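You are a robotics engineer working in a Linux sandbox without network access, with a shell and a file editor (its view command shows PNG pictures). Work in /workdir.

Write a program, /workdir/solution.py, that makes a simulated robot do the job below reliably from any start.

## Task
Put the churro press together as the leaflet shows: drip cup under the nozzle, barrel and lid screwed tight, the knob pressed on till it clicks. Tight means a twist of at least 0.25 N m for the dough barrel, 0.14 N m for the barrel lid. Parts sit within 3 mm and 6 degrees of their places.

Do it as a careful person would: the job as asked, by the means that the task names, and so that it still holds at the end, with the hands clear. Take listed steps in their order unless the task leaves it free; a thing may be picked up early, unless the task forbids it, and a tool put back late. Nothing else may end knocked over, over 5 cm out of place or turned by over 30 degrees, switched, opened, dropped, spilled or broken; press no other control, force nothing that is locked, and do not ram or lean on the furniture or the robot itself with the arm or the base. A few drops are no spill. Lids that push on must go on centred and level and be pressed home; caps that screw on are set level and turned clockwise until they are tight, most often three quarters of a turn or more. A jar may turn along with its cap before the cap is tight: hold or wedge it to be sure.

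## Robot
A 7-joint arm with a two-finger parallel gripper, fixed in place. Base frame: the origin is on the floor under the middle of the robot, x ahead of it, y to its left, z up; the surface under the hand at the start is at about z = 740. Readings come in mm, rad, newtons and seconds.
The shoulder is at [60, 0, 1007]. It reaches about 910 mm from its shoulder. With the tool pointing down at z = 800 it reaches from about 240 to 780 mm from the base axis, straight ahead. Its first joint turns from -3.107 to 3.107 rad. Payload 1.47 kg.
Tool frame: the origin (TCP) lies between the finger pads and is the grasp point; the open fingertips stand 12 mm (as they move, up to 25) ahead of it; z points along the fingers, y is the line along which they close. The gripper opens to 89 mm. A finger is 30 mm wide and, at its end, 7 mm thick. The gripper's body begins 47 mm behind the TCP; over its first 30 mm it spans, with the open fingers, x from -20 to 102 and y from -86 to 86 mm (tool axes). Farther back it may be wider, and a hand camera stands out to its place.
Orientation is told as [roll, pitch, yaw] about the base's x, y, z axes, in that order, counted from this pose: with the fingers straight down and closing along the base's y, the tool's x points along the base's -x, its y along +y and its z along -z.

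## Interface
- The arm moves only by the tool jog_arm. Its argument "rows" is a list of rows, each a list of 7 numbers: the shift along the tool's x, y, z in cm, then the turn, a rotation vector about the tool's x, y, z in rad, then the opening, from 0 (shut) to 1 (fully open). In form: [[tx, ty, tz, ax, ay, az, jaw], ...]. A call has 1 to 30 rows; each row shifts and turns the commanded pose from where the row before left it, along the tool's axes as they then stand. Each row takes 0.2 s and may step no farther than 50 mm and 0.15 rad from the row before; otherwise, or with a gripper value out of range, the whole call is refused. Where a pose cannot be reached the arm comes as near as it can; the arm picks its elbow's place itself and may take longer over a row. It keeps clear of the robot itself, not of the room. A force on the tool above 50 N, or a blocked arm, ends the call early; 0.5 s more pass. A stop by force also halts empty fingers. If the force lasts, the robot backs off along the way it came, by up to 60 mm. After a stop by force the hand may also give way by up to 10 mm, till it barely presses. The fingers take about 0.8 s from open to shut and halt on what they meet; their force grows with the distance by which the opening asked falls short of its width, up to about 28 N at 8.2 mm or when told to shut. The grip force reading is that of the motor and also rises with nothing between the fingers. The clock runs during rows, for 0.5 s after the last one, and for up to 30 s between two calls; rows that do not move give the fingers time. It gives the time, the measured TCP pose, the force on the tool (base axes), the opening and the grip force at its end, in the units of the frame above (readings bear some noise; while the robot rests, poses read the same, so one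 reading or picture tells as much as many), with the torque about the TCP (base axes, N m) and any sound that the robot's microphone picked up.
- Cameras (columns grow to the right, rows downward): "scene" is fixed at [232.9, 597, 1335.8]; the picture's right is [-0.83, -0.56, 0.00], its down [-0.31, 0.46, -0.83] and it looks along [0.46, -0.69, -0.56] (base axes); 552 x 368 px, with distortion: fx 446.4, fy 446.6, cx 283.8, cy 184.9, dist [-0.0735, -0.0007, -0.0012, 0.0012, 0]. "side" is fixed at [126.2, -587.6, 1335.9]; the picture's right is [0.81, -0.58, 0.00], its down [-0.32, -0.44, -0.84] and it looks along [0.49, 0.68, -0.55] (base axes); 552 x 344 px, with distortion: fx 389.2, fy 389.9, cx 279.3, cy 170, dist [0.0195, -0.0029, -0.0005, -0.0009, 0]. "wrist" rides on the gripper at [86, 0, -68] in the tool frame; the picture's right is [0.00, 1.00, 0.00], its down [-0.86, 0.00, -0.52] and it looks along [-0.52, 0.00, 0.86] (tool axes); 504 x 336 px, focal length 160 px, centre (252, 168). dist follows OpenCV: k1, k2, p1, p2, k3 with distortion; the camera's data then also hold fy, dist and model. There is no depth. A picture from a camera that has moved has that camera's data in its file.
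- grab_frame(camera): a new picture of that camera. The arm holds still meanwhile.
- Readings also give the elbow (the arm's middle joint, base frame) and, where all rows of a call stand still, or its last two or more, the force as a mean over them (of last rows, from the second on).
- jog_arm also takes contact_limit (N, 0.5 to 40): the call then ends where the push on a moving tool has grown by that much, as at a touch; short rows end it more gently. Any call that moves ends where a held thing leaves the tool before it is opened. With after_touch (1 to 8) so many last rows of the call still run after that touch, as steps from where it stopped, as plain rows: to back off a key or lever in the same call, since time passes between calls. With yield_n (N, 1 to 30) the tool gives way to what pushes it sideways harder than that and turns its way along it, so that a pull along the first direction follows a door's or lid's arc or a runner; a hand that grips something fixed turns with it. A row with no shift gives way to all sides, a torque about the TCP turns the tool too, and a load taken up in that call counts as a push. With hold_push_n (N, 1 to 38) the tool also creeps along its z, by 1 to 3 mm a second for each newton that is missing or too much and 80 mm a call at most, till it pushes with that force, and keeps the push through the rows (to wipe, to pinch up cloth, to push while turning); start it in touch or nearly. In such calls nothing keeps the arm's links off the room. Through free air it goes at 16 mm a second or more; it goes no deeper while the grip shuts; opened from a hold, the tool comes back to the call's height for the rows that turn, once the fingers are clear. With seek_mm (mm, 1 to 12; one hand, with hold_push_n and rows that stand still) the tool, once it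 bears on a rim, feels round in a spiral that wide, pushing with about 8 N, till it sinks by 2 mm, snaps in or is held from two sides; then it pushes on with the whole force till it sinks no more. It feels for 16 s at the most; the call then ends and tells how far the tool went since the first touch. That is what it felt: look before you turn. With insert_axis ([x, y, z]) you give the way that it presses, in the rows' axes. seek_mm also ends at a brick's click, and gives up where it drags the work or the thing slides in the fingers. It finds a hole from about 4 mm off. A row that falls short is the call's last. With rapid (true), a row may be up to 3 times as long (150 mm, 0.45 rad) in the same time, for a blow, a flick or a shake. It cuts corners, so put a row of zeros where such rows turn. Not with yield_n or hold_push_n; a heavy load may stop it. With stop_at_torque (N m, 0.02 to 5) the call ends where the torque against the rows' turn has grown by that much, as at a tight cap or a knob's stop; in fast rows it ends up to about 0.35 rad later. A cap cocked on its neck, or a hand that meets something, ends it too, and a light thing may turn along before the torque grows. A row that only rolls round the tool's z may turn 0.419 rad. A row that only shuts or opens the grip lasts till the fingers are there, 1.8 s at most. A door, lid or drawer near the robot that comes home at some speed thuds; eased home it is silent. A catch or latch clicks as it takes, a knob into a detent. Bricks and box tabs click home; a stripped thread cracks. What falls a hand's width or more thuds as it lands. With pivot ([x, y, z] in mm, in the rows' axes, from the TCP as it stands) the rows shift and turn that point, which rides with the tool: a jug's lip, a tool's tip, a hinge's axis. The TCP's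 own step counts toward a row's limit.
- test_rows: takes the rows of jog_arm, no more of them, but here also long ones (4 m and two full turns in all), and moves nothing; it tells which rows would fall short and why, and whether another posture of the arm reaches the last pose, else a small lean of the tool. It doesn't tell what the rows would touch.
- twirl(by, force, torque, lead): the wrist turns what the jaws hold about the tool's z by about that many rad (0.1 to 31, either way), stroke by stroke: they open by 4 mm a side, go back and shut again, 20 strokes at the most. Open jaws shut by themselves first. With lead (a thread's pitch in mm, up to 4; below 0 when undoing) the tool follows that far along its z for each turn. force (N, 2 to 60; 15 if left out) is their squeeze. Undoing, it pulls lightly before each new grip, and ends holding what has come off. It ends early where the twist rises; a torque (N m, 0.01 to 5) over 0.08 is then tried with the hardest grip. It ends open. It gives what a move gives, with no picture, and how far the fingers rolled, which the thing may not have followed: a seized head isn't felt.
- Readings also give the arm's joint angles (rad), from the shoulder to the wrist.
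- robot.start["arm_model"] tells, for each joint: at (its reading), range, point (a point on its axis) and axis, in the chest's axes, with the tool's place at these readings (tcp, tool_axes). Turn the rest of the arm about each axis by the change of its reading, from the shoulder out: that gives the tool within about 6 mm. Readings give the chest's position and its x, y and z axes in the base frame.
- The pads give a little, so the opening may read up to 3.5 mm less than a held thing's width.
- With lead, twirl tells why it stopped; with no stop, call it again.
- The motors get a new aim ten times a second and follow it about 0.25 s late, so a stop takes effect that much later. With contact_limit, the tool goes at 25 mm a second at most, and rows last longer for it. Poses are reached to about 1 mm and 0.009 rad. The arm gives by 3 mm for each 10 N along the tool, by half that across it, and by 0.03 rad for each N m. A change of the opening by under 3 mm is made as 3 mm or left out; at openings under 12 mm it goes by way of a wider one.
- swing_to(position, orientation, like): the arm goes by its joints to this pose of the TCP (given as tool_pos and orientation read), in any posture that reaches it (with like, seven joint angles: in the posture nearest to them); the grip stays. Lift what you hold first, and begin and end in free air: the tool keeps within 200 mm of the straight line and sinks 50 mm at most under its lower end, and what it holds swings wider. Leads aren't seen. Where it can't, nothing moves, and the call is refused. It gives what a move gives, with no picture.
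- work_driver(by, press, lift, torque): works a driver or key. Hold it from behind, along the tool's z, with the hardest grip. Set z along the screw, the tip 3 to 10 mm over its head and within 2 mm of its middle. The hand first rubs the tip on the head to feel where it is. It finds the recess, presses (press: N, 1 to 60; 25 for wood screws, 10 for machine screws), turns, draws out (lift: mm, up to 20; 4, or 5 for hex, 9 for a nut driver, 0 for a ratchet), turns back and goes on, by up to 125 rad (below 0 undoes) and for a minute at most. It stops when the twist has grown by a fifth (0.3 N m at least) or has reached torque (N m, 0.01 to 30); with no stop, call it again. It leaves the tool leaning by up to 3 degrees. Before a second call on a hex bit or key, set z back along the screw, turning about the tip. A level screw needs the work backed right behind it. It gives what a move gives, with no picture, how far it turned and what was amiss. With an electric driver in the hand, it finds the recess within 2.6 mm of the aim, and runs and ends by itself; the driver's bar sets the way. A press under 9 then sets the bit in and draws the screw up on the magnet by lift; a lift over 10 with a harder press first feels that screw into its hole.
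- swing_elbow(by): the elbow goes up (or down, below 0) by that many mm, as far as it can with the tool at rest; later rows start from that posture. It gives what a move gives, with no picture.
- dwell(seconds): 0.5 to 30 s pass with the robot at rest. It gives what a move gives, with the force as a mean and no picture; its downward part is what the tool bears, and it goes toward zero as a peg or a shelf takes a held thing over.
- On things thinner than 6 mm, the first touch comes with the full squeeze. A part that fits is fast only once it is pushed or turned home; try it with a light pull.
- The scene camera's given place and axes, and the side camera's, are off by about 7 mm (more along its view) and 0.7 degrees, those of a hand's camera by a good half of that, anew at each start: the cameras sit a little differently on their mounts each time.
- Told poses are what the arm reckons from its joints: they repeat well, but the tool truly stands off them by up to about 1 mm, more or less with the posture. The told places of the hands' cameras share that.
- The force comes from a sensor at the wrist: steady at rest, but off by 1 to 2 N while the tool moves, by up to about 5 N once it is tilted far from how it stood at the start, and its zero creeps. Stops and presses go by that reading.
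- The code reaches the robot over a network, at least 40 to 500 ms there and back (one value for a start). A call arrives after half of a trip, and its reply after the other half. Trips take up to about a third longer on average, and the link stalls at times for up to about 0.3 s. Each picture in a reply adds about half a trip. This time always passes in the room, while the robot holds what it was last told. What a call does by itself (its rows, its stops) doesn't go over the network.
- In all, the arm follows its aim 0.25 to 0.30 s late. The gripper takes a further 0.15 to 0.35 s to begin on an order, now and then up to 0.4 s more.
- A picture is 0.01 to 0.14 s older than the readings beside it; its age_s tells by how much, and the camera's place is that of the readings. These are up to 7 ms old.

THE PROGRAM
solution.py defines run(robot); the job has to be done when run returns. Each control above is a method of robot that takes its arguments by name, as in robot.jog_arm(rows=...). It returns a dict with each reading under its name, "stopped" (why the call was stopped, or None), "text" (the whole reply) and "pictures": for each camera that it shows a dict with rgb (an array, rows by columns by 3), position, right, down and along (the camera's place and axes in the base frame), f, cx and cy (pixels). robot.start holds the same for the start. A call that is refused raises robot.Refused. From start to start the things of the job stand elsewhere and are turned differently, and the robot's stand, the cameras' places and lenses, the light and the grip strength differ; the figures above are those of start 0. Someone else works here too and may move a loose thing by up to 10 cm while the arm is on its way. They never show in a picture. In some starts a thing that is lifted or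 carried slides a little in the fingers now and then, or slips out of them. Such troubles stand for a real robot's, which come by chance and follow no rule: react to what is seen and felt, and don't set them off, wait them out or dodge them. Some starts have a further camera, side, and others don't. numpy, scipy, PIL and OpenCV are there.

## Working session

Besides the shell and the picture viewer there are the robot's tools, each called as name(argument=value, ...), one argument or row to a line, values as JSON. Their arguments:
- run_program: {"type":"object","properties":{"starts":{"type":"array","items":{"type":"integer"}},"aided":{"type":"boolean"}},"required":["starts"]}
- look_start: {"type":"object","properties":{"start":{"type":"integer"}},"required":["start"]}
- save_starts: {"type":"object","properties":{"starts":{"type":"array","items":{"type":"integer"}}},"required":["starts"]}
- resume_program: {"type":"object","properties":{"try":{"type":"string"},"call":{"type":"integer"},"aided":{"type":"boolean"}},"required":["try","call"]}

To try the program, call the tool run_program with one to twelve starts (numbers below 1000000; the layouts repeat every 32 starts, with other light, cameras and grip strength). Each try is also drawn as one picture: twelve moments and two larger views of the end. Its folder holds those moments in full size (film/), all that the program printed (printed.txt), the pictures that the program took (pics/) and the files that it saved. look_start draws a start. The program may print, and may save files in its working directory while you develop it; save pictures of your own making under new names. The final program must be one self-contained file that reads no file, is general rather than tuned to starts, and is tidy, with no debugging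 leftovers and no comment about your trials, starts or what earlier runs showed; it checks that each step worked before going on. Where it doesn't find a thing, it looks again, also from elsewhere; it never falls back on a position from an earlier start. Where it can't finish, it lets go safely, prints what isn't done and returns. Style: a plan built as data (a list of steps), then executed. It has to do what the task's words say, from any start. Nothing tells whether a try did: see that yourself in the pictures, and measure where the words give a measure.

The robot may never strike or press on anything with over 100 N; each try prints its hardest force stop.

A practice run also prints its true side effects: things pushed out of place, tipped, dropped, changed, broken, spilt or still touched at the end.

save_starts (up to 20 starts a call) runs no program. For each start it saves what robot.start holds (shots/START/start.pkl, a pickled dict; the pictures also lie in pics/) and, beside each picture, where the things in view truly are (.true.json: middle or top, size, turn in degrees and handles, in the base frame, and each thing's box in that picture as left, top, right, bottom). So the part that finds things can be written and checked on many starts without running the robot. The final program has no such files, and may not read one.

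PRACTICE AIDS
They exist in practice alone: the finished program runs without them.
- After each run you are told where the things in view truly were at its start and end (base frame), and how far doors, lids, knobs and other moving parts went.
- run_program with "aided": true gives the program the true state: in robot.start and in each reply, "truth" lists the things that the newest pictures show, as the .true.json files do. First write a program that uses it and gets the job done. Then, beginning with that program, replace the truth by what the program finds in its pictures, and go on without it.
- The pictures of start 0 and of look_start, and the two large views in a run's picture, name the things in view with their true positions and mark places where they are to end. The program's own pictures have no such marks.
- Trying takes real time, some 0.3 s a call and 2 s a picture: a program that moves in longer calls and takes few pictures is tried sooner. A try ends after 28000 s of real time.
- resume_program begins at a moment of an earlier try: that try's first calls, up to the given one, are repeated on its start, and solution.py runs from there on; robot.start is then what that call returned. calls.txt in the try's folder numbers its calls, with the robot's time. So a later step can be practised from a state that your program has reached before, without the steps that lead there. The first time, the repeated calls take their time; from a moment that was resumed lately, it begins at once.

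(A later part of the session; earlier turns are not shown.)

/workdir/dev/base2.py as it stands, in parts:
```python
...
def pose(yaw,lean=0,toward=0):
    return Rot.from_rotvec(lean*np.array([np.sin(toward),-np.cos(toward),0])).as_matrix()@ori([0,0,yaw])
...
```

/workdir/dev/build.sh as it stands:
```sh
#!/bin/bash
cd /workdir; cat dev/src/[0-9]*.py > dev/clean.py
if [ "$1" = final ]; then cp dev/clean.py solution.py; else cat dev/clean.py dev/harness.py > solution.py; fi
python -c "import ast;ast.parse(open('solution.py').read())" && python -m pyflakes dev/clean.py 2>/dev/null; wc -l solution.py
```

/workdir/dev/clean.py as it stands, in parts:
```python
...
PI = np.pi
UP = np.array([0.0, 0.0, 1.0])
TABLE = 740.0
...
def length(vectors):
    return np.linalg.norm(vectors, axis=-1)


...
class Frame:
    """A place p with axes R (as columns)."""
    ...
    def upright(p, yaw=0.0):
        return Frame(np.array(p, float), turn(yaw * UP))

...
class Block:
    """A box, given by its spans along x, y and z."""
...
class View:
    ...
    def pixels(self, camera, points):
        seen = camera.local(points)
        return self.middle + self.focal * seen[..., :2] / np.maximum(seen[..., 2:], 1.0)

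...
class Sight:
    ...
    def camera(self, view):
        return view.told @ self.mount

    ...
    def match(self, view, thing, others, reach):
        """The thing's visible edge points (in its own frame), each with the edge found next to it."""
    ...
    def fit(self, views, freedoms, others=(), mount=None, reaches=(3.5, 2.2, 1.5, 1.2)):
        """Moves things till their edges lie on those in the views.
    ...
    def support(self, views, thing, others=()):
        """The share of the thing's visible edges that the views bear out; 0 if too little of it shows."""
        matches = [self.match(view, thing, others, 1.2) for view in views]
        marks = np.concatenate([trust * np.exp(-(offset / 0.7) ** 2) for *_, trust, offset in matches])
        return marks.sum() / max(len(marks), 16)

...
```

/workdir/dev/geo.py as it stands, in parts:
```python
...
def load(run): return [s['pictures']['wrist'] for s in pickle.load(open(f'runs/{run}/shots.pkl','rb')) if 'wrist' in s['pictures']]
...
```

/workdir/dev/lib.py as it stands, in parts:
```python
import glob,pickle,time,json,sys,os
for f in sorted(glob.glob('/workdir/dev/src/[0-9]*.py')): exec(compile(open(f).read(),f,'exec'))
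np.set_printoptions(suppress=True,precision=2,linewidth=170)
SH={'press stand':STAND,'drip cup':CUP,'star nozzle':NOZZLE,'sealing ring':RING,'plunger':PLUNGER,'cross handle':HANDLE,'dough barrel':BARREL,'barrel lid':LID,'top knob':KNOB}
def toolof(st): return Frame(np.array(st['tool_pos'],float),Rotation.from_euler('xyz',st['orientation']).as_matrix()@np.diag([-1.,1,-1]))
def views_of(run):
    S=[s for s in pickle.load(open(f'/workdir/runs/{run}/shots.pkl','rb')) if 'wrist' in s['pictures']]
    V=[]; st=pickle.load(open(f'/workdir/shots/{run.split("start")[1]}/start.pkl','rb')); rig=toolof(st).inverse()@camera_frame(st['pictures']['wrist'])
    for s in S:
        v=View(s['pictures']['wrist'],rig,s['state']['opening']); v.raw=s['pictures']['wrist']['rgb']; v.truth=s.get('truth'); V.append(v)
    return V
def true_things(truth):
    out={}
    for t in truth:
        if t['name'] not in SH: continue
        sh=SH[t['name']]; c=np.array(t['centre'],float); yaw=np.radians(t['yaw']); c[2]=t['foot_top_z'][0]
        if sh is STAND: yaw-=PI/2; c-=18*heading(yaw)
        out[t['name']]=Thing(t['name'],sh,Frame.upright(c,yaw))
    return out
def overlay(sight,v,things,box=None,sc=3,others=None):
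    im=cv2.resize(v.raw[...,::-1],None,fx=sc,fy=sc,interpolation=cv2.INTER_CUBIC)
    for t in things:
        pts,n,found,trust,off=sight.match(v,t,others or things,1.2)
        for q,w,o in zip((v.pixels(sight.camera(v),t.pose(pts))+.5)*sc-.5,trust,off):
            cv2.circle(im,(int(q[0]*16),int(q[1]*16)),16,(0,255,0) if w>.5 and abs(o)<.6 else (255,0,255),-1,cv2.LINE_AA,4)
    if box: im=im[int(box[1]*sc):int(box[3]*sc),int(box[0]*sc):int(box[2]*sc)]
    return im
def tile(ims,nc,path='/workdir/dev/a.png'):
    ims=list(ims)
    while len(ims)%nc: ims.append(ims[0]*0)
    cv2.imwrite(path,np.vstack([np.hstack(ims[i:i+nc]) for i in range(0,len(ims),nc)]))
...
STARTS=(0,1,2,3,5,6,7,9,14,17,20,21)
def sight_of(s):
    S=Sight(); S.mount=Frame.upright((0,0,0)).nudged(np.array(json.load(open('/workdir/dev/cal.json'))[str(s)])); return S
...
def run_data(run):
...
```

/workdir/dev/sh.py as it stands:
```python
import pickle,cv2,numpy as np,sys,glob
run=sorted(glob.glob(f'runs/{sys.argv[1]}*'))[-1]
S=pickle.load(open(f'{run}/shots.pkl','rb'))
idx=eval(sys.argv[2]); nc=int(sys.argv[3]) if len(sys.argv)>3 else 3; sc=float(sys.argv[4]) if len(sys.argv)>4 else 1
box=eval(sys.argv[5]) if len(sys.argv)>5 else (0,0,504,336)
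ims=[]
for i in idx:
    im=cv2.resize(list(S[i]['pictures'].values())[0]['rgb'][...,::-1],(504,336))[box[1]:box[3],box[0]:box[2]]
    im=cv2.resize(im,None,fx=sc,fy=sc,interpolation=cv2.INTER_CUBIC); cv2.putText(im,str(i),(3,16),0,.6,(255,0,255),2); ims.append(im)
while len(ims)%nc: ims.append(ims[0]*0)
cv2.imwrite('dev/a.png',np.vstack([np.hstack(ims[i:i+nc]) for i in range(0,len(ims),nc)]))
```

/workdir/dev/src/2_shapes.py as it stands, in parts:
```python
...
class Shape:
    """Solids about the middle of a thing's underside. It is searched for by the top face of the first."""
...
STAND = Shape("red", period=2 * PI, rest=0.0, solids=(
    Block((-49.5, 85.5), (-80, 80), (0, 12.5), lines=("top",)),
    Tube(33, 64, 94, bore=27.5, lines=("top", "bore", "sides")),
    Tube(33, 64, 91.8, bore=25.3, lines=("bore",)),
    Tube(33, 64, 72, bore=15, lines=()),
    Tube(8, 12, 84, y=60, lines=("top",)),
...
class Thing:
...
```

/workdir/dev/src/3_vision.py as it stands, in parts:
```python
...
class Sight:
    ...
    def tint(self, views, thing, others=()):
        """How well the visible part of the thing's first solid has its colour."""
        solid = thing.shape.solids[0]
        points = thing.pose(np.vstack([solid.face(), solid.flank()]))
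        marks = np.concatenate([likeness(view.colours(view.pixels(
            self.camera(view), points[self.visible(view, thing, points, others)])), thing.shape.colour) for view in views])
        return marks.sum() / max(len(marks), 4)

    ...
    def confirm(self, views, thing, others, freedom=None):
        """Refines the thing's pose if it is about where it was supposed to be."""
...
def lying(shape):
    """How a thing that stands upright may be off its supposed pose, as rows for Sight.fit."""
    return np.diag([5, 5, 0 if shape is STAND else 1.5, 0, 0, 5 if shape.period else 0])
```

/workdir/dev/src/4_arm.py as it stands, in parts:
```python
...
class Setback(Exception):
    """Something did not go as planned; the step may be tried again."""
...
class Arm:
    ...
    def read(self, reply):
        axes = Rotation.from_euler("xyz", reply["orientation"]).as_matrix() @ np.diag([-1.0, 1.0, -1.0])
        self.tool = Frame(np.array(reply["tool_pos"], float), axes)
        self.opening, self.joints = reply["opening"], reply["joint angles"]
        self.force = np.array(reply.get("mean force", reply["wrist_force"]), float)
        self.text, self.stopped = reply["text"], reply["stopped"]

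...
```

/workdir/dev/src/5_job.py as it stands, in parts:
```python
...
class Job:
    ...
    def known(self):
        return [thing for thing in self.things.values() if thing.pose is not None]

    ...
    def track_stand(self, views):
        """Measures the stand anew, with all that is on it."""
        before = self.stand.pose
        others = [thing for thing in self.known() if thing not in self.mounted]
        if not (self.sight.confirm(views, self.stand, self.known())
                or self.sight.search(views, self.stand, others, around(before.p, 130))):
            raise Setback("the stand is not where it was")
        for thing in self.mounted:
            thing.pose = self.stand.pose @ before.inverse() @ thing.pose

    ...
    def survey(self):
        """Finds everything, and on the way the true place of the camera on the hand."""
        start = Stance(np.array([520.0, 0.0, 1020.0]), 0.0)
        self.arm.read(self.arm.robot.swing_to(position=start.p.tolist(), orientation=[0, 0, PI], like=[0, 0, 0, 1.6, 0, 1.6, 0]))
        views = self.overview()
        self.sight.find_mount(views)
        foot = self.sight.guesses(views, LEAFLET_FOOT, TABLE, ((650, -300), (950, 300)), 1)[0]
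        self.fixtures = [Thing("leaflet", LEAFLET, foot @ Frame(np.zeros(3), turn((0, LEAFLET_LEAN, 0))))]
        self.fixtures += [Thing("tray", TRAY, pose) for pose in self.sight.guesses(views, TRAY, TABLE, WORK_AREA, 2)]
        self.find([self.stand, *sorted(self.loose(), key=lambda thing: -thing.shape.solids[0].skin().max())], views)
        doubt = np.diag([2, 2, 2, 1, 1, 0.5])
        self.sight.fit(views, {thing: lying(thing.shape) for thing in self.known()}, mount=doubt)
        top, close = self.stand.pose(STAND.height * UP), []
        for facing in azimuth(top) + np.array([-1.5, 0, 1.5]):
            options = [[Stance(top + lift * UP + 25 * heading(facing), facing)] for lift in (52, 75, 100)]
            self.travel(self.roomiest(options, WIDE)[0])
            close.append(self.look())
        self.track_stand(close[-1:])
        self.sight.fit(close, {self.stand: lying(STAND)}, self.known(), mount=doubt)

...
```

```bash
cd /workdir; cut -c1-220 runs/013_start1/log.txt | tail -32; cat > dev/t1.py <<'E'
exec(open('/workdir/dev/lib.py').read())
V,F=run_data('013_start1')
f=[f for f in F if f['name']=='stand' and not f['ok']][0]
print(f['k'],f['kind'])
t=f['T']['stand']; p0=t.pose
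for fr in (np.diag([5,5,0,0,0,5.]),np.diag([5,5,1.5,0,0,5.]),np.diag([5,5,1.5,1,1,5.])):
    t.pose=p0
    f['S'].fit(f['views'],{t:fr},f['T'].values(),reaches=(5,3.5,2.2,1.5,1.2))
    print(t.pose.p-p0.p,np.degrees(t.pose.tilt),f['S'].support(f['views'],t,list(f['T'].values())))
t.pose=p0
f['S'].fit(f['views'],{t:np.diag([5,5,1.5,0,0,5.])},f['T'].values(),reaches=(5,3.5,2.2,1.5,1.2))
tile([overlay(f['S'],f['views'][0],[t],(60,0,444,290),3,list(f['T'].values()))],1)
E
python dev/t1.py
```

```text
     search sealing ring ok 0.71/0.64 0.32/0.00 [584.9 169.3 752.8] y0.0 tilt0.0  err[-0.1  1.3  0.8] true[585.0, 168.0, 755.0] y-90 tilt0
     search top knob ok 0.50/0.33 0.46/0.32 0.17/0.03 [ 726.5 -268.2  743.5] y0.0 tilt0.0  err[-0.5  1.8 -0.5] true[727.0, -270.0, 756.0] y-90 tilt0
     search plunger ok 0.64/0.65 0.25/0.68 [705.3 166.1 744.6] y0.0 tilt0.0  err[0.3 1.1 0.6] true[705.0, 165.0, 827.0] y-90 tilt0
#8 jog_14  t29.7 [653.9, -55.0, 885.8] [0.0, -0.002, 1.592] F[-0.1, -0.1, 0.1] o88.7 g0.1  
#9 PIC 3
#10 jog_13  t33.8 [677.9, -29.7, 886.6] [0.002, -0.002, 3.098] F[0.0, 0.3, -0.2] o88.7 g0.0  
#11 PIC 4
#12 jog_13  t37.9 [655.9, -4.3, 886.2] [0.009, -0.003, -1.69] F[0.0, 0.0, -0.1] o88.7 g0.1  
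#13 PIC 5
     confirm stand ok 0.53/0.62 [653.4 -28.8 740. ] y179.7 tilt0.0 d[-0.1  0.1  0. ] err[0.4 1.3 0. ] true[635.0, -30.0, 787.0] y-90 tilt0
== pick drip cup
#14 jog_10  t42.0 [563.2, -226.5, 944.1] [-0.011, 0.301, -2.758] F[0.0, 0.1, -0.2] o78.1 g0.1  
#15 PIC 6
     confirm drip cup ok 0.68/0.65 [ 569.1 -225.   744.6] y0.0 tilt0.0 d[-0.5 -1.4  0.4] err[-0.9  0.   0.6] true[570.0, -225.0, 753.0] y-90 tilt0
     confirm barrel lid ok 0.67/0.70 [ 568.8 -311.7  743.6] y0.0 tilt0.0 d[-1.5 -0.5 -0.1] err[-1.2  0.3  0.1] true[570.0, -312.0, 753.0] y-90 tilt0
     confirm cross handle ok 0.68/0.75 [ 659.8 -270.   742.3] y-89.8 tilt0.0 d[-1.2 -0.2 -0.3] err[-0.2  0.  -1.7] true[660.0, -270.0, 753.0] y-90 tilt0
     confirm top knob ok 0.52/0.31 [ 726.9 -269.8  743.4] y0.0 tilt0.0 d[-1.2 -0.1 -0.2] err[-0.1  0.2 -0.6] true[727.0, -270.0, 756.0] y-90 tilt0
#16 jog_4  t44.5 [563.3, -227.0, 803.2] [0.008, 0.298, -2.955] F[0.0, 0.0, 0.0] o78.1 g0.1  
#17 PIC 7
     confirm drip cup ok 0.83/0.54 [ 570.7 -224.1  745.6] y0.0 tilt0.0 d[1.6 0.9 0.9] err[0.7 0.9 1.6] true[570.0, -225.0, 753.0] y-90 tilt0
#18 jog_2  t46.4 [563.7, -225.2, 802.3] [-0.004, 0.302, -2.958] F[0.1, 0.1, 0.0] o78.1 g0.0  
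#19 jog_6 {'contact_limit': 5.0} t48.5 [563.9, -225.0, 779.2] [-0.004, 0.302, -2.958] F[-0.1, 0.2, 0.0] o78.1 g0.2  
#20 jog_1  t50.6 [563.8, -225.0, 779.5] [-0.004, 0.302, -2.958] F[-0.14, 0.24, 0.13] o54.7 g27.6  
#21 jog_3  t52.1 [563.6, -225.1, 804.4] [0.005, 0.304, -2.957] F[-0.1, 0.1, -0.5] o54.7 g27.7  
#22 PIC 8
     confirm drip cup ok 0.71/0.36 [ 571.1 -223.9  769.9] y-0.0 tilt0.6 d[-0.2  0.3 -0.5] err[1.1 1.2 0.9] true[570.0, -225.0, 778.0] y-90 tilt0
#23 jog_7  t55.2 [571.5, -30.0, 810.5] [-0.005, 0.309, -3.142] F[-0.1, -0.1, 0.0] o54.7 g27.6  
#24 PIC 9
     confirm drip cup ok 0.78/0.43 [579.2 -28.9 775.6] y-10.5 tilt0.3 d[-0.1  0.1 -0.4] err[0.2 1.  0.6] true[579.0, -30.0, 784.0] y-101 tilt1
     confirm stand FAILED 0.30/0.44 [653.3 -29.4 740. ] y-180.0 tilt0.0 d[0. 0. 0.] err[0.3 0.6 0. ] true[635.0, -30.0, 787.0] y-90 tilt0
     search stand FAILED 0.13/0.51 0.17/0.47 0.13/0.45 0.12/0.38 0.15/0.42 0.14/0.47 0.16/0.42 0.09/0.56 0.16/0.30 0.06/0.40 [653.3 -29.4 740. ] y-180.0 tilt0.0 d[0. 0. 0.] err[0.3 0.6 0. ] true[635.0, -30.0, 787.0] y-90
!!!! SETBACK the stand is not where it was
9 confirm
[0.23 0.63 0.  ] 8.537736462515939e-07 0.3037749332593835
[ 0.2   0.49 -0.79] 1.2074182697257333e-06 0.6062036961405581
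[ 0.7   0.28 -0.8 ] 0.3871627873619585 0.6479411936456498
```

View /workdir/dev/a.png

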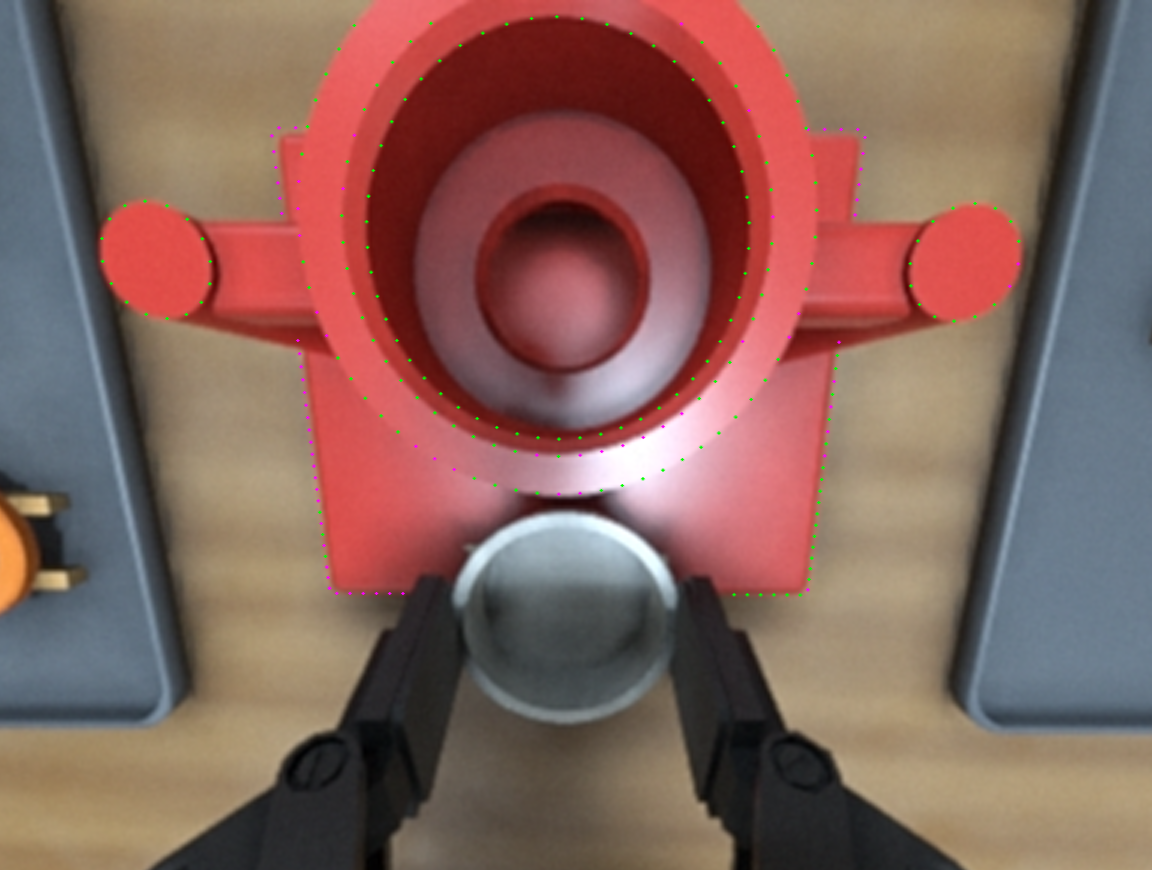

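```bash
cd /workdir; cat > dev/t2.py <<'E'
exec(open('/workdir/dev/lib.py').read())
rows={k:[] for k in ('back','front','side')}
NOPL=Shape('red',(replace(STAND.solids[0],lines=()),*STAND.solids[1:]),period=2*PI,rest=0)
PL=Shape('red',(STAND.solids[0],*[replace(s,lines=()) for s in STAND.solids[1:]]),period=2*PI,rest=0)
def use(S,v,t,others):
    a=Thing('a',NOPL,t.pose)
    if length(t.pose(94*UP)-v.told.p)>150: return
    S.fit([v],{a:np.diag([5,5,1.5,0,0,3.])},others)
    if S.support([v],a,others)<.55: return
    b=Thing('b',PL,a.pose)
    pts,n,found,trust,off=S.match(v,b,others,3)
    cam=S.camera(v)
    for p,nn,tr,o in zip(pts,n,trust,off):
        if tr<.7: continue
        k='side' if abs(abs(p[1])-80)<1e-3 else 'back' if p[0]<0 else 'front'
        out=np.array([0,np.sign(p[1]),0]) if k=='side' else np.array([np.sign(p[0]),0,0])
        g=lambda d:((v.pixels(cam,b.pose(p+d))-v.pixels(cam,b.pose(p)))@nn)
        rows[k].append((g(out),g(UP),o))
for s in STARTS:
    S=sight_of(s)
    for v in views_of(f'009_start{s}'):
        T=true_things(v.truth or [])
        if 'press stand' in T: t=T.pop('press stand'); use(S,v,t,list(T.values()))
for r in ('010','011','012','013'):
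    V,F=run_data(r+'_start1')
    for f in F:
        if f['name']=='stand' and f['kind']=='confirm': t=f['T'].pop('stand'); use(f['S'],f['views'][-1],t,list(f['T'].values()))
from scipy.optimize import least_squares
for k,r in rows.items():
    r=np.array(r); x=least_squares(lambda x:r[:,:2]@x-r[:,2],[0,0],loss='cauchy',f_scale=.3); print(k,len(r),x.x,np.median(abs(x.fun)),np.median(r[:,2]/r[:,0]))
E
python dev/t2.py
```

```text
back 52 [-0.02 -2.62] 0.18879650892567695 -0.18351227547084703
front 60 [-1.19  1.09] 0.20687879052120178 -0.6609914064155302
side 214 [ 0.32 -2.07] 0.19704522549383308 -0.7543839545860144
```

```bash
cd /workdir; python - <<'E'
import re
def sub(f,a,b,n=1):
    s=open(f).read(); assert s.count(a)>=1,(f,a); open(f,'w').write(s.replace(a,b) if n==0 else s.replace(a,b,n))
sub('dev/src/2_shapes.py','''    Block((-49.5, 85.5), (-80, 80), (0, 12.5), lines=("top",)),
''','''    Block((-49.5, 85.3), (-80, 80), (0, 10.5), lines=("top",)),
    Block((-44, 80), (-75, 75), (0, 14), lines=()),
''')
sub('dev/src/3_vision.py','return np.diag([5, 5, 0 if shape is STAND else 1.5, 0, 0, 5 if shape.period else 0])','return np.diag([5, 5, 1.5, 0, 0, 5 if shape.period else 0])')
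sub('dev/src/5_job.py','self.sight.fit(close, {self.stand: lying(STAND)}, self.known(), mount=doubt)','self.sight.fit(close, {self.stand: np.diag([5, 5, 0, 0, 0, 5])}, self.known(), mount=doubt)')
sub('dev/src/5_job.py','''            raise Setback("the stand is not where it was")
''','''            raise Setback("the stand is not where it was")
        self.stand.pose = Frame.upright((*self.stand.pose.p[:2], TABLE), self.stand.pose.yaw)
''')
sub('dev/src/5_job.py','''        self.sight.fit(views, {thing: lying(thing.shape) for thing in self.known()}, mount=doubt)''','''        self.sight.fit(views, {thing: lying(thing.shape) for thing in self.known()}, mount=doubt)''')
E
cat > dev/sub.py <<'E'
def sub(f,a,b):
    f='/workdir/dev/src/'+{'g':'1_geometry','s':'2_shapes','v':'3_vision','a':'4_arm','j':'5_job'}[f]+'.py'
    s=open(f).read(); assert s.count(a)==1,(f,s.count(a),a); open(f,'w').write(s.replace(a,b))
E
python - <<'E'
exec(open('/workdir/dev/lib.py').read())
V,F=run_data('013_start1')
for f in F:
    if f['name']=='stand':
        t=f['T']['stand']; print(f['S'].confirm(f['views'],t,list(f['T'].values())),f['S'].support(f['views'],t,list(f['T'].values())),f['S'].tint(f['views'],t,list(f['T'].values())),t.pose.p)
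E
dev/build.sh
```

```text
True 0.5726443882586119 0.21364634873532576 [653.13 -28.5  739.59]
True 0.6240351139816119 0.2281085240713535 [653.38 -28.83 740.11]
False 0.4642675219025867 0.0 [653.34 -29.36 740.  ]
False 0.4642675219025867 0.0 [653.34 -29.36 740.  ]
1256 solution.py
```

run_program(
  starts=[1],
  aided=true,
)

```text
start 1: the program ran to its end; ended at 56 s after 27 calls; force stops 0; side effects: churro dish is still touched; picture: runs/014_start1/film.png
truly, at the start (base frame, mm): press stand middle [635.0, -30.0, 787.0], turned -90.0 degrees; drip cup middle [570.0, -225.0, 753.0], turned -90.0 degrees; star nozzle middle [585.0, 255.0, 753.0], turned -90.0 degrees; sealing ring middle [585.0, 168.0, 755.0], turned -90.0 degrees; plunger middle [705.0, 165.0, 827.0], turned -90.0 degrees; cross handle middle [660.0, -270.0, 753.0], turned -90.0 degrees; dough barrel middle [705.0, 250.0, 799.0], turned -90.0 degrees; barrel lid middle [570.0, -312.0, 753.0], turned -90.0 degrees; top knob middle [727.0, -270.0, 756.0], turned -90.0 degrees; grey spares tray middle [645.0, -270.0, 746.0], turned -90.0 degrees
truly, at the end (base frame, mm): press stand middle [538.0, -20.0, 787.0], turned -92.0 degrees; drip cup middle [480.0, -19.0, 784.0], turned -103.0 degrees; star nozzle middle [585.0, 255.0, 753.0], turned -90.0 degrees; sealing ring middle [585.0, 168.0, 755.0], turned -90.0 degrees; plunger middle [705.0, 165.0, 827.0], turned -90.0 degrees; cross handle middle [660.0, -270.0, 753.0], turned -90.0 degrees; dough barrel middle [705.0, 250.0, 799.0], turned -90.0 degrees; barrel lid middle [570.0, -312.0, 753.0], turned -90.0 degrees; top knob middle [727.0, -270.0, 756.0], turned -90.0 degrees; grey parts tray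 middle [645.0, 210.0, 746.0], turned -90.0 degrees; grey spares tray middle [645.0, -270.0, 746.0], turned -90.0 degrees; churro press leaflet middle [905.0, 43.0, 873.0], turned -91.0 degrees
Could not slide the drip cup under the collar: the stand is not where it was
calls 27 pics 10 cpu 13
```

```bash
cd /workdir; cut -c1-200 runs/014_start1/log.txt | tail -32
```

```text
#9 PIC 3
#10 jog_13  t29.0 [677.6, -30.1, 885.7] [0.002, 0.002, 3.091] F[0.0, 0.1, 0.0] o88.7 g0.0  
#11 PIC 4
#12 jog_13  t33.2 [655.1, -4.6, 885.4] [0.003, 0.002, -1.688] F[0.0, -0.1, 0.0] o88.7 g0.1  
#13 PIC 5
     confirm stand FAILED 0.12/0.21 [652.8 -28.8 739.6] y-179.9 tilt0.0 d[0. 0. 0.] err[96.8 -8.8 -0.4] true[538.0, -20.0, 787.0] y-92 tilt0
     search stand ok 0.34/0.18 0.63/0.21 0.18/0.52 0.19/0.47 0.12/0.10 0.11/0.11 0.14/0.27 0.15/0.26 0.18/0.41 0.19/0.38 [556.6 -19.4 741.2] y178.5 tilt0.0 d[-96.2   9.4   1.5] err[0.6 1.1 1.2] true[5
== pick drip cup
#14 jog_10  t38.1 [562.9, -226.7, 945.0] [0.0, 0.298, -2.754] F[-0.2, 0.3, 0.0] o78.1 g0.1  
#15 PIC 6
     confirm drip cup ok 0.65/0.65 [ 570.  -224.5  744.4] y0.0 tilt0.0 d[ 0.8 -1.1  0.3] err[-0.   0.5  0.4] true[570.0, -225.0, 753.0] y-90 tilt0
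     confirm barrel lid ok 0.72/0.70 [ 569.6 -311.1  743.8] y0.0 tilt0.0 d[ 0.3 -0.2 -0.1] err[-0.4  0.9  0.3] true[570.0, -312.0, 753.0] y-90 tilt0
     confirm cross handle ok 0.68/0.75 [ 660.7 -269.6  742.4] y-89.8 tilt0.0 d[0.7 0.4 0.1] err[ 0.7  0.4 -1.6] true[660.0, -270.0, 753.0] y-90 tilt0
     confirm top knob ok 0.46/0.30 [ 725.5 -268.4  743.6] y0.0 tilt0.0 d[-1.7  1.3 -0.3] err[-1.5  1.6 -0.4] true[727.0, -270.0, 756.0] y-90 tilt0
#16 jog_4  t40.8 [564.4, -226.1, 802.0] [0.0, 0.304, -2.953] F[0.0, 0.0, 0.0] o78.1 g0.1  
#17 PIC 7
     confirm drip cup ok 0.82/0.53 [ 570.8 -224.2  745.4] y0.0 tilt0.0 d[0.9 0.3 1. ] err[0.8 0.8 1.4] true[570.0, -225.0, 753.0] y-90 tilt0
#18 jog_6 {'contact_limit': 5.0} t43.5 [563.8, -225.0, 778.9] [0.0, 0.304, -2.953] F[0.1, 0.1, -0.2] o78.1 g0.2  
#19 jog_2  t44.8 [564.3, -226.1, 777.9] [0.0, 0.304, -2.953] F[0.0, 0.1, -0.1] o78.1 g0.1  
#20 jog_1  t46.8 [564.3, -226.1, 778.0] [0.0, 0.304, -2.953] F[0.02, -0.01, 0.04] o54.7 g27.9  
#21 jog_3  t48.3 [564.3, -225.8, 802.8] [0.0, 0.302, -2.953] F[0.0, 0.0, -0.4] o54.7 g27.7  
#22 PIC 8
     confirm drip cup ok 0.73/0.37 [ 570.9 -224.2  769.9] y-0.0 tilt0.3 d[-0.3 -0.6 -0.3] err[0.9 1.8 0.9] true[570.0, -226.0, 778.0] y-90 tilt0
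#23 jog_1  t50.1 [564.4, -225.7, 809.2] [0.001, 0.304, -2.953] F[0.0, -0.2, -0.3] o54.7 g27.7  
#24 jog_6  t52.3 [442.0, -101.5, 809.5] [-0.002, 0.304, -3.067] F[-0.2, 0.1, -0.3] o54.7 g27.7  
#25 jog_4  t54.0 [475.4, -16.9, 809.0] [-0.002, 0.309, 3.116] F[0.2, -0.2, -0.4] o54.7 g27.7  
#26 jog_1  t55.1 [474.3, -17.6, 809.2] [0.002, 0.3, 3.103] F[0.1, 0.1, -0.3] o54.7 g27.5  
#27 PIC 9
     confirm drip cup ok 0.80/0.42 [480.9 -17.7 775.5] y-13.1 tilt0.9 d[-0.3 -0.1 -0.7] err[1.1 1.3 0.5] true[480.0, -19.0, 784.0] y-103 tilt0
     confirm stand FAILED 0.72/0.00 [555.3 -19.7 740. ] y178.2 tilt0.0 d[0. 0. 0.] err[-0.7  0.9  0. ] true[538.0, -20.0, 787.0] y-92 tilt0
     search stand FAILED 0.11/0.00 0.12/0.00 0.09/0.00 0.11/0.00 0.12/0.46 0.14/0.45 0.09/0.65 0.12/0.63 [555.3 -19.7 740. ] y178.2 tilt0.0 d[0. 0. 0.] err[-0.7  0.9  0. ] true[538.0, -20.0, 787.0] y-
!!!! SETBACK the stand is not where it was
```

```bash
cd /workdir; python - <<'E'
exec(open('dev/sub.py').read())
sub('s','''    Block((-44, 80), (-75, 75), (0, 14), lines=()),
''','')
import pickle
for s in pickle.load(open('runs/014_start1/shots.pkl','rb')):
    print(s['call'],s['state']['t'],s['state']['tool_pos'],[t['centre'] for t in s['truth'] if t['name']=='press stand'])
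E
dev/build.sh
```

```text
3 5.9 [570.1, 190.5, 986.5] [[635.0, -30.0, 787.0]]
5 8.4 [569.8, -1.3, 984.3] [[635.0, -30.0, 787.0]]
7 10.8 [569.8, -189.7, 985.0] [[635.0, -30.0, 787.0]]
9 24.8 [652.6, -53.6, 884.6] [[538.0, -20.0, 787.0]]
11 29.0 [677.6, -30.1, 885.7] [[538.0, -20.0, 787.0]]
13 33.2 [655.1, -4.6, 885.4] [[538.0, -20.0, 787.0]]
15 38.1 [562.9, -226.7, 945.0] [[538.0, -20.0, 787.0]]
17 40.8 [564.4, -226.1, 802.0] [[538.0, -20.0, 787.0]]
22 48.3 [564.3, -225.8, 802.8] [[538.0, -20.0, 787.0]]
27 55.1 [474.3, -17.6, 809.2] [[538.0, -20.0, 787.0]]
1255 solution.py
```

run_program(
  starts=[1],
  aided=true,
)

```text
start 1: the program ran to its end; ended at 120 s after 61 calls; force stops 0; side effects: none; picture: runs/015_start1/film.png
truly, at the start (base frame, mm): press stand middle [635.0, -30.0, 787.0], turned -90.0 degrees; drip cup middle [570.0, -225.0, 753.0], turned -90.0 degrees; star nozzle middle [585.0, 255.0, 753.0], turned -90.0 degrees; sealing ring middle [585.0, 168.0, 755.0], turned -90.0 degrees; plunger middle [705.0, 165.0, 827.0], turned -90.0 degrees; cross handle middle [660.0, -270.0, 753.0], turned -90.0 degrees; dough barrel middle [705.0, 250.0, 799.0], turned -90.0 degrees; barrel lid middle [570.0, -312.0, 753.0], turned -90.0 degrees; top knob middle [727.0, -270.0, 756.0], turned -90.0 degrees; grey spares tray middle [645.0, -270.0, 746.0], turned -90.0 degrees
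truly, at the end (base frame, mm): press stand middle [635.0, -30.0, 787.0], turned -90.0 degrees; drip cup middle [653.0, -30.0, 763.0], turned -101.0 degrees; star nozzle middle [653.0, -31.0, 809.0], turned 168.0 degrees; sealing ring middle [585.0, 168.0, 755.0], turned -90.0 degrees; plunger middle [705.0, 165.0, 827.0], turned -90.0 degrees; cross handle middle [660.0, -270.0, 753.0], turned -90.0 degrees; dough barrel middle [705.0, 250.0, 799.0], turned -90.0 degrees; barrel lid middle [570.0, -312.0, 753.0], turned -90.0 degrees; top knob middle [727.0, -270.0, 756.0], turned -90.0 degrees; churro press leaflet middle [905.0, 43.0, 873.0], turned -91.0 degrees; grey parts tray middle [645.0, 210.0, 746.0], turned -90.0 degrees; grey spares tray middle [645.0, -270.0, 746.0], turned -90.0 degrees
Could not put the star nozzle into the collar: the arm was stopped: stopped in row 2: the held thing left the tool; the commanded pose is now the measured one
calls 61 pics 19 cpu 17
```

```bash
cd /workdir; cut -c1-190 runs/015_start1/log.txt | sed -n '/PIC 9/,$p'
```

```text
#24 PIC 9
     confirm drip cup ok 0.77/0.43 [578.5 -29.7 776.5] y-10.7 tilt0.5 d[-0.  -0.  -0.7] err[0.5 1.2 0.5] true[578.0, -31.0, 785.0] y-101 tilt1
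     confirm stand ok 0.70/0.43 [653.5 -28.8 739.5] y-180.0 tilt0.0 d[ 0.1  0.5 -0.5] err[ 0.5  1.2 -0.5] true[635.0, -30.0, 787.0] y-90 tilt0
#25 jog_3  t55.7 [587.6, -29.0, 792.5] [0.004, 0.316, -3.141] F[-0.1, 0.1, -0.2] o54.7 g27.7  
#26 jog_5 {'contact_limit': 4.0} t57.6 [587.7, -28.8, 788.8] [0.003, 0.314, -3.142] F[-0.7, -0.1, 2.3] o54.7 g27.5  
== let_go 
#27 jog_1  t59.3 [587.6, -28.9, 787.6] [0.003, 0.314, -3.142] F[-0.11, 0.19, 1.03] o66.9 g0.1  
#28 jog_7  t61.6 [537.2, -29.7, 785.8] [0.0, 0.304, -3.135] F[-0.1, 0.0, 0.1] o66.9 g0.0  
#29 jog_1  t63.3 [537.1, -29.7, 785.5] [0.0, 0.304, -3.135] F[-0.04, 0.13, 0.04] o19.9 g0.1  
#30 jog_8  t65.8 [573.4, -28.4, 784.6] [0.0, 0.302, 3.14] F[0.0, 0.0, 0.0] o19.9 g0.0  
#31 jog_7  t68.1 [599.8, -29.0, 786.0] [0.006, 0.295, -3.141] F[-0.2, 0.2, -0.1] o19.6 g0.1  
#32 jog_7 {'contact_limit': 4.0} t70.4 [606.6, -28.8, 785.9] [0.006, 0.295, -3.141] F[-0.2, 0.2, 0.0] o19.9 g0.0  
#33 jog_4  t72.1 [573.8, -28.7, 785.6] [-0.009, 0.298, 3.138] F[-0.3, 0.2, -0.1] o19.9 g0.0  
== check_seated drip cup
#34 jog_3  t73.7 [573.0, -28.9, 875.4] [0.0, 0.302, 3.14] F[0.0, 0.2, 0.2] o19.9 g0.1  
#35 jog_3  t75.2 [678.5, -29.5, 875.6] [-0.002, -0.005, 3.14] F[-0.5, -0.1, 0.5] o19.6 g0.0  
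#36 jog_1  t76.3 [679.0, -28.5, 876.8] [0.007, 0.001, -3.142] F[-0.1, 0.2, -0.2] o19.9 g0.1  
#37 PIC 10
     confirm stand ok 0.57/0.43 [654.9 -29.2 741.1] y179.8 tilt0.0 d[ 1.4 -0.4  1.1] err[1.9 0.9 1.1] true[635.0, -30.0, 787.0] y-90 tilt0
     confirm drip cup ok 0.63/0.16 [652.9 -29.2 754. ] y-0.2 tilt0.0 d[-2.  -0.1  0. ] err[-0.1  0.8  0. ] true[653.0, -30.0, 763.0] y-101 tilt0
== present star nozzle
== pick star nozzle
#38 jog_14  t81.8 [582.4, 255.1, 945.4] [0.007, 0.003, -1.487] F[0.2, 0.2, 0.0] o70.9 g0.0  
#39 PIC 11
     confirm star nozzle FAILED 0.76/0.02 [584.5 256.1 743.3] y0.0 tilt0.0 d[0. 0. 0.] err[-0.5  1.1 -0.7] true[585.0, 255.0, 753.0] y-90 tilt0
     search star nozzle FAILED 0.81/0.02 0.34/0.00 [584.5 256.1 743.3] y0.0 tilt0.0 d[0. 0. 0.] err[-0.5  1.1 -0.7] true[585.0, 255.0, 753.0] y-90 tilt0
     confirm sealing ring ok 0.74/0.50 [585.4 167.4 751.8] y0.0 tilt0.0 d[ 0.8 -1.1 -0.2] err[ 0.4 -0.6 -0.2] true[585.0, 168.0, 755.0] y-90 tilt0
     confirm dough barrel ok 0.77/0.73 [706. 250. 743.] y0.0 tilt0.0 d[ 1.  -1.3 -0.4] err[ 1. -0. -1.] true[705.0, 250.0, 799.0] y-90 tilt0
     confirm plunger ok 0.67/0.56 [705.8 164.3 744.1] y0.0 tilt0.0 d[ 0.9 -1.8  0.2] err[ 0.8 -0.7  0.1] true[705.0, 165.0, 827.0] y-90 tilt0
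== find 
#40 jog_15  t86.7 [570.8, 189.7, 985.2] [0.005, 0.337, -3.133] F[0.0, -0.2, 0.0] o88.7 g0.1  
#41 PIC 12
#42 jog_5  t89.2 [568.9, -0.6, 984.4] [-0.007, 0.341, 3.14] F[0.0, 0.2, -0.1] o88.7 g0.0  
#43 PIC 13
#44 jog_5  t91.7 [569.3, -190.6, 984.6] [0.0, 0.344, -3.142] F[0.2, 0.4, -0.1] o88.7 g0.1  
#45 PIC 14
     search star nozzle ok 0.72/0.59 0.18/0.32 [583.7 255.5 742.8] y0.0 tilt0.0  err[-1.3  0.5 -1.2] true[585.0, 255.0, 753.0] y-90 tilt0
#46 jog_15  t97.8 [582.0, 255.9, 798.1] [-0.003, 0.003, -1.487] F[-0.2, 0.0, 0.2] o70.9 g0.0  
#47 PIC 15
     confirm star nozzle ok 0.63/0.55 [584.5 256.1 743.5] y0.0 tilt0.0 d[0.8 0.6 0.6] err[-0.5  1.1 -0.5] true[585.0, 255.0, 753.0] y-90 tilt0
#48 jog_2  t99.6 [584.9, 254.9, 798.5] [-0.002, 0.005, -1.488] F[-0.1, 0.1, -0.3] o70.9 g0.0  
#49 jog_2  t100.9 [584.3, 256.0, 798.5] [-0.002, 0.005, -1.488] F[0.0, 0.0, 0.0] o70.9 g0.0  
#50 jog_5 {'contact_limit': 5.0} t102.8 [585.1, 255.3, 779.4] [-0.002, 0.005, -1.488] F[0.0, 0.1, 0.2] o70.9 g0.0  
#51 jog_2  t104.2 [584.6, 256.5, 779.7] [-0.002, 0.005, -1.488] F[-0.3, 0.3, 0.0] o70.9 g0.1  
#52 jog_1  t106.4 [584.7, 256.4, 779.7] [0.0, 0.002, -1.491] F[0.08, -0.07, 0.06] o48.8 g27.7  
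#53 jog_3  t107.9 [584.2, 256.0, 804.7] [0.0, 0.002, -1.491] F[0.1, 0.0, -1.8] o48.8 g27.4  
#54 PIC 16
     confirm star nozzle ok 0.69/0.52 [584.5 254.9 767.8] y0.0 tilt0.8 d[ 0.2 -1.2 -0.2] err[-0.5  0.  -1.2] true[585.0, 255.0, 778.0] y-90 tilt0
#55 jog_4  t110.6 [584.2, 256.0, 895.7] [0.0, 0.002, -1.489] F[0.2, 0.1, -1.4] o48.8 g27.7  
#56 jog_15  t114.5 [634.4, -28.4, 895.6] [0.0, 0.012, 3.096] F[0.0, 0.1, -1.5] o48.8 g27.4  
#57 jog_1  t115.6 [634.6, -28.3, 895.7] [0.0, 0.014, 3.089] F[-0.1, 0.0, -1.4] o48.8 g27.4  
#58 PIC 17
     confirm star nozzle ok 0.68/0.59 [634.  -28.2 859.2] y-97.6 tilt0.5 d[0.1 0.  0.3] err[ 0.1  0.8 -0.8] true[634.0, -29.0, 869.0] y172 tilt1
     confirm stand ok 0.59/0.32 [653.4 -29.3 740.1] y-179.9 tilt0.0 d[-1.5 -0.1  0.1] err[0.4 0.7 0.1] true[635.0, -30.0, 787.0] y-90 tilt0
#59 jog_3  t117.7 [654.4, -29.1, 877.4] [0.004, 0.025, 3.098] F[-0.2, -0.2, -1.3] o48.5 g26.3  
#60 PIC 18
     confirm star nozzle ok 0.69/0.61 [654.6 -29.1 841.4] y-97.1 tilt0.8 d[ 0.8 -0.1  0.3] err[0.5 0.9 0.4] true[654.0, -30.0, 850.0] y168 tilt1
#61 jog_2  t119.8 [652.8, -29.7, 873.6] [-0.003, 0.014, 3.093] F[0.0, 0.1, -0.2] o38.0 g0.4 stopped in row 2: the held thing left the tool; the commanded pose is now the measured one 
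!!!! SETBACK the arm was stopped: stopped in row 2: the held thing left the tool; the commanded pose is now the measured one
```

```bash
cd /workdir; python dev/sh.py 015 "[10,11,15,16,17,18]" 3 1.6 "(122,30,382,270)"
```

```text
(no output)
```

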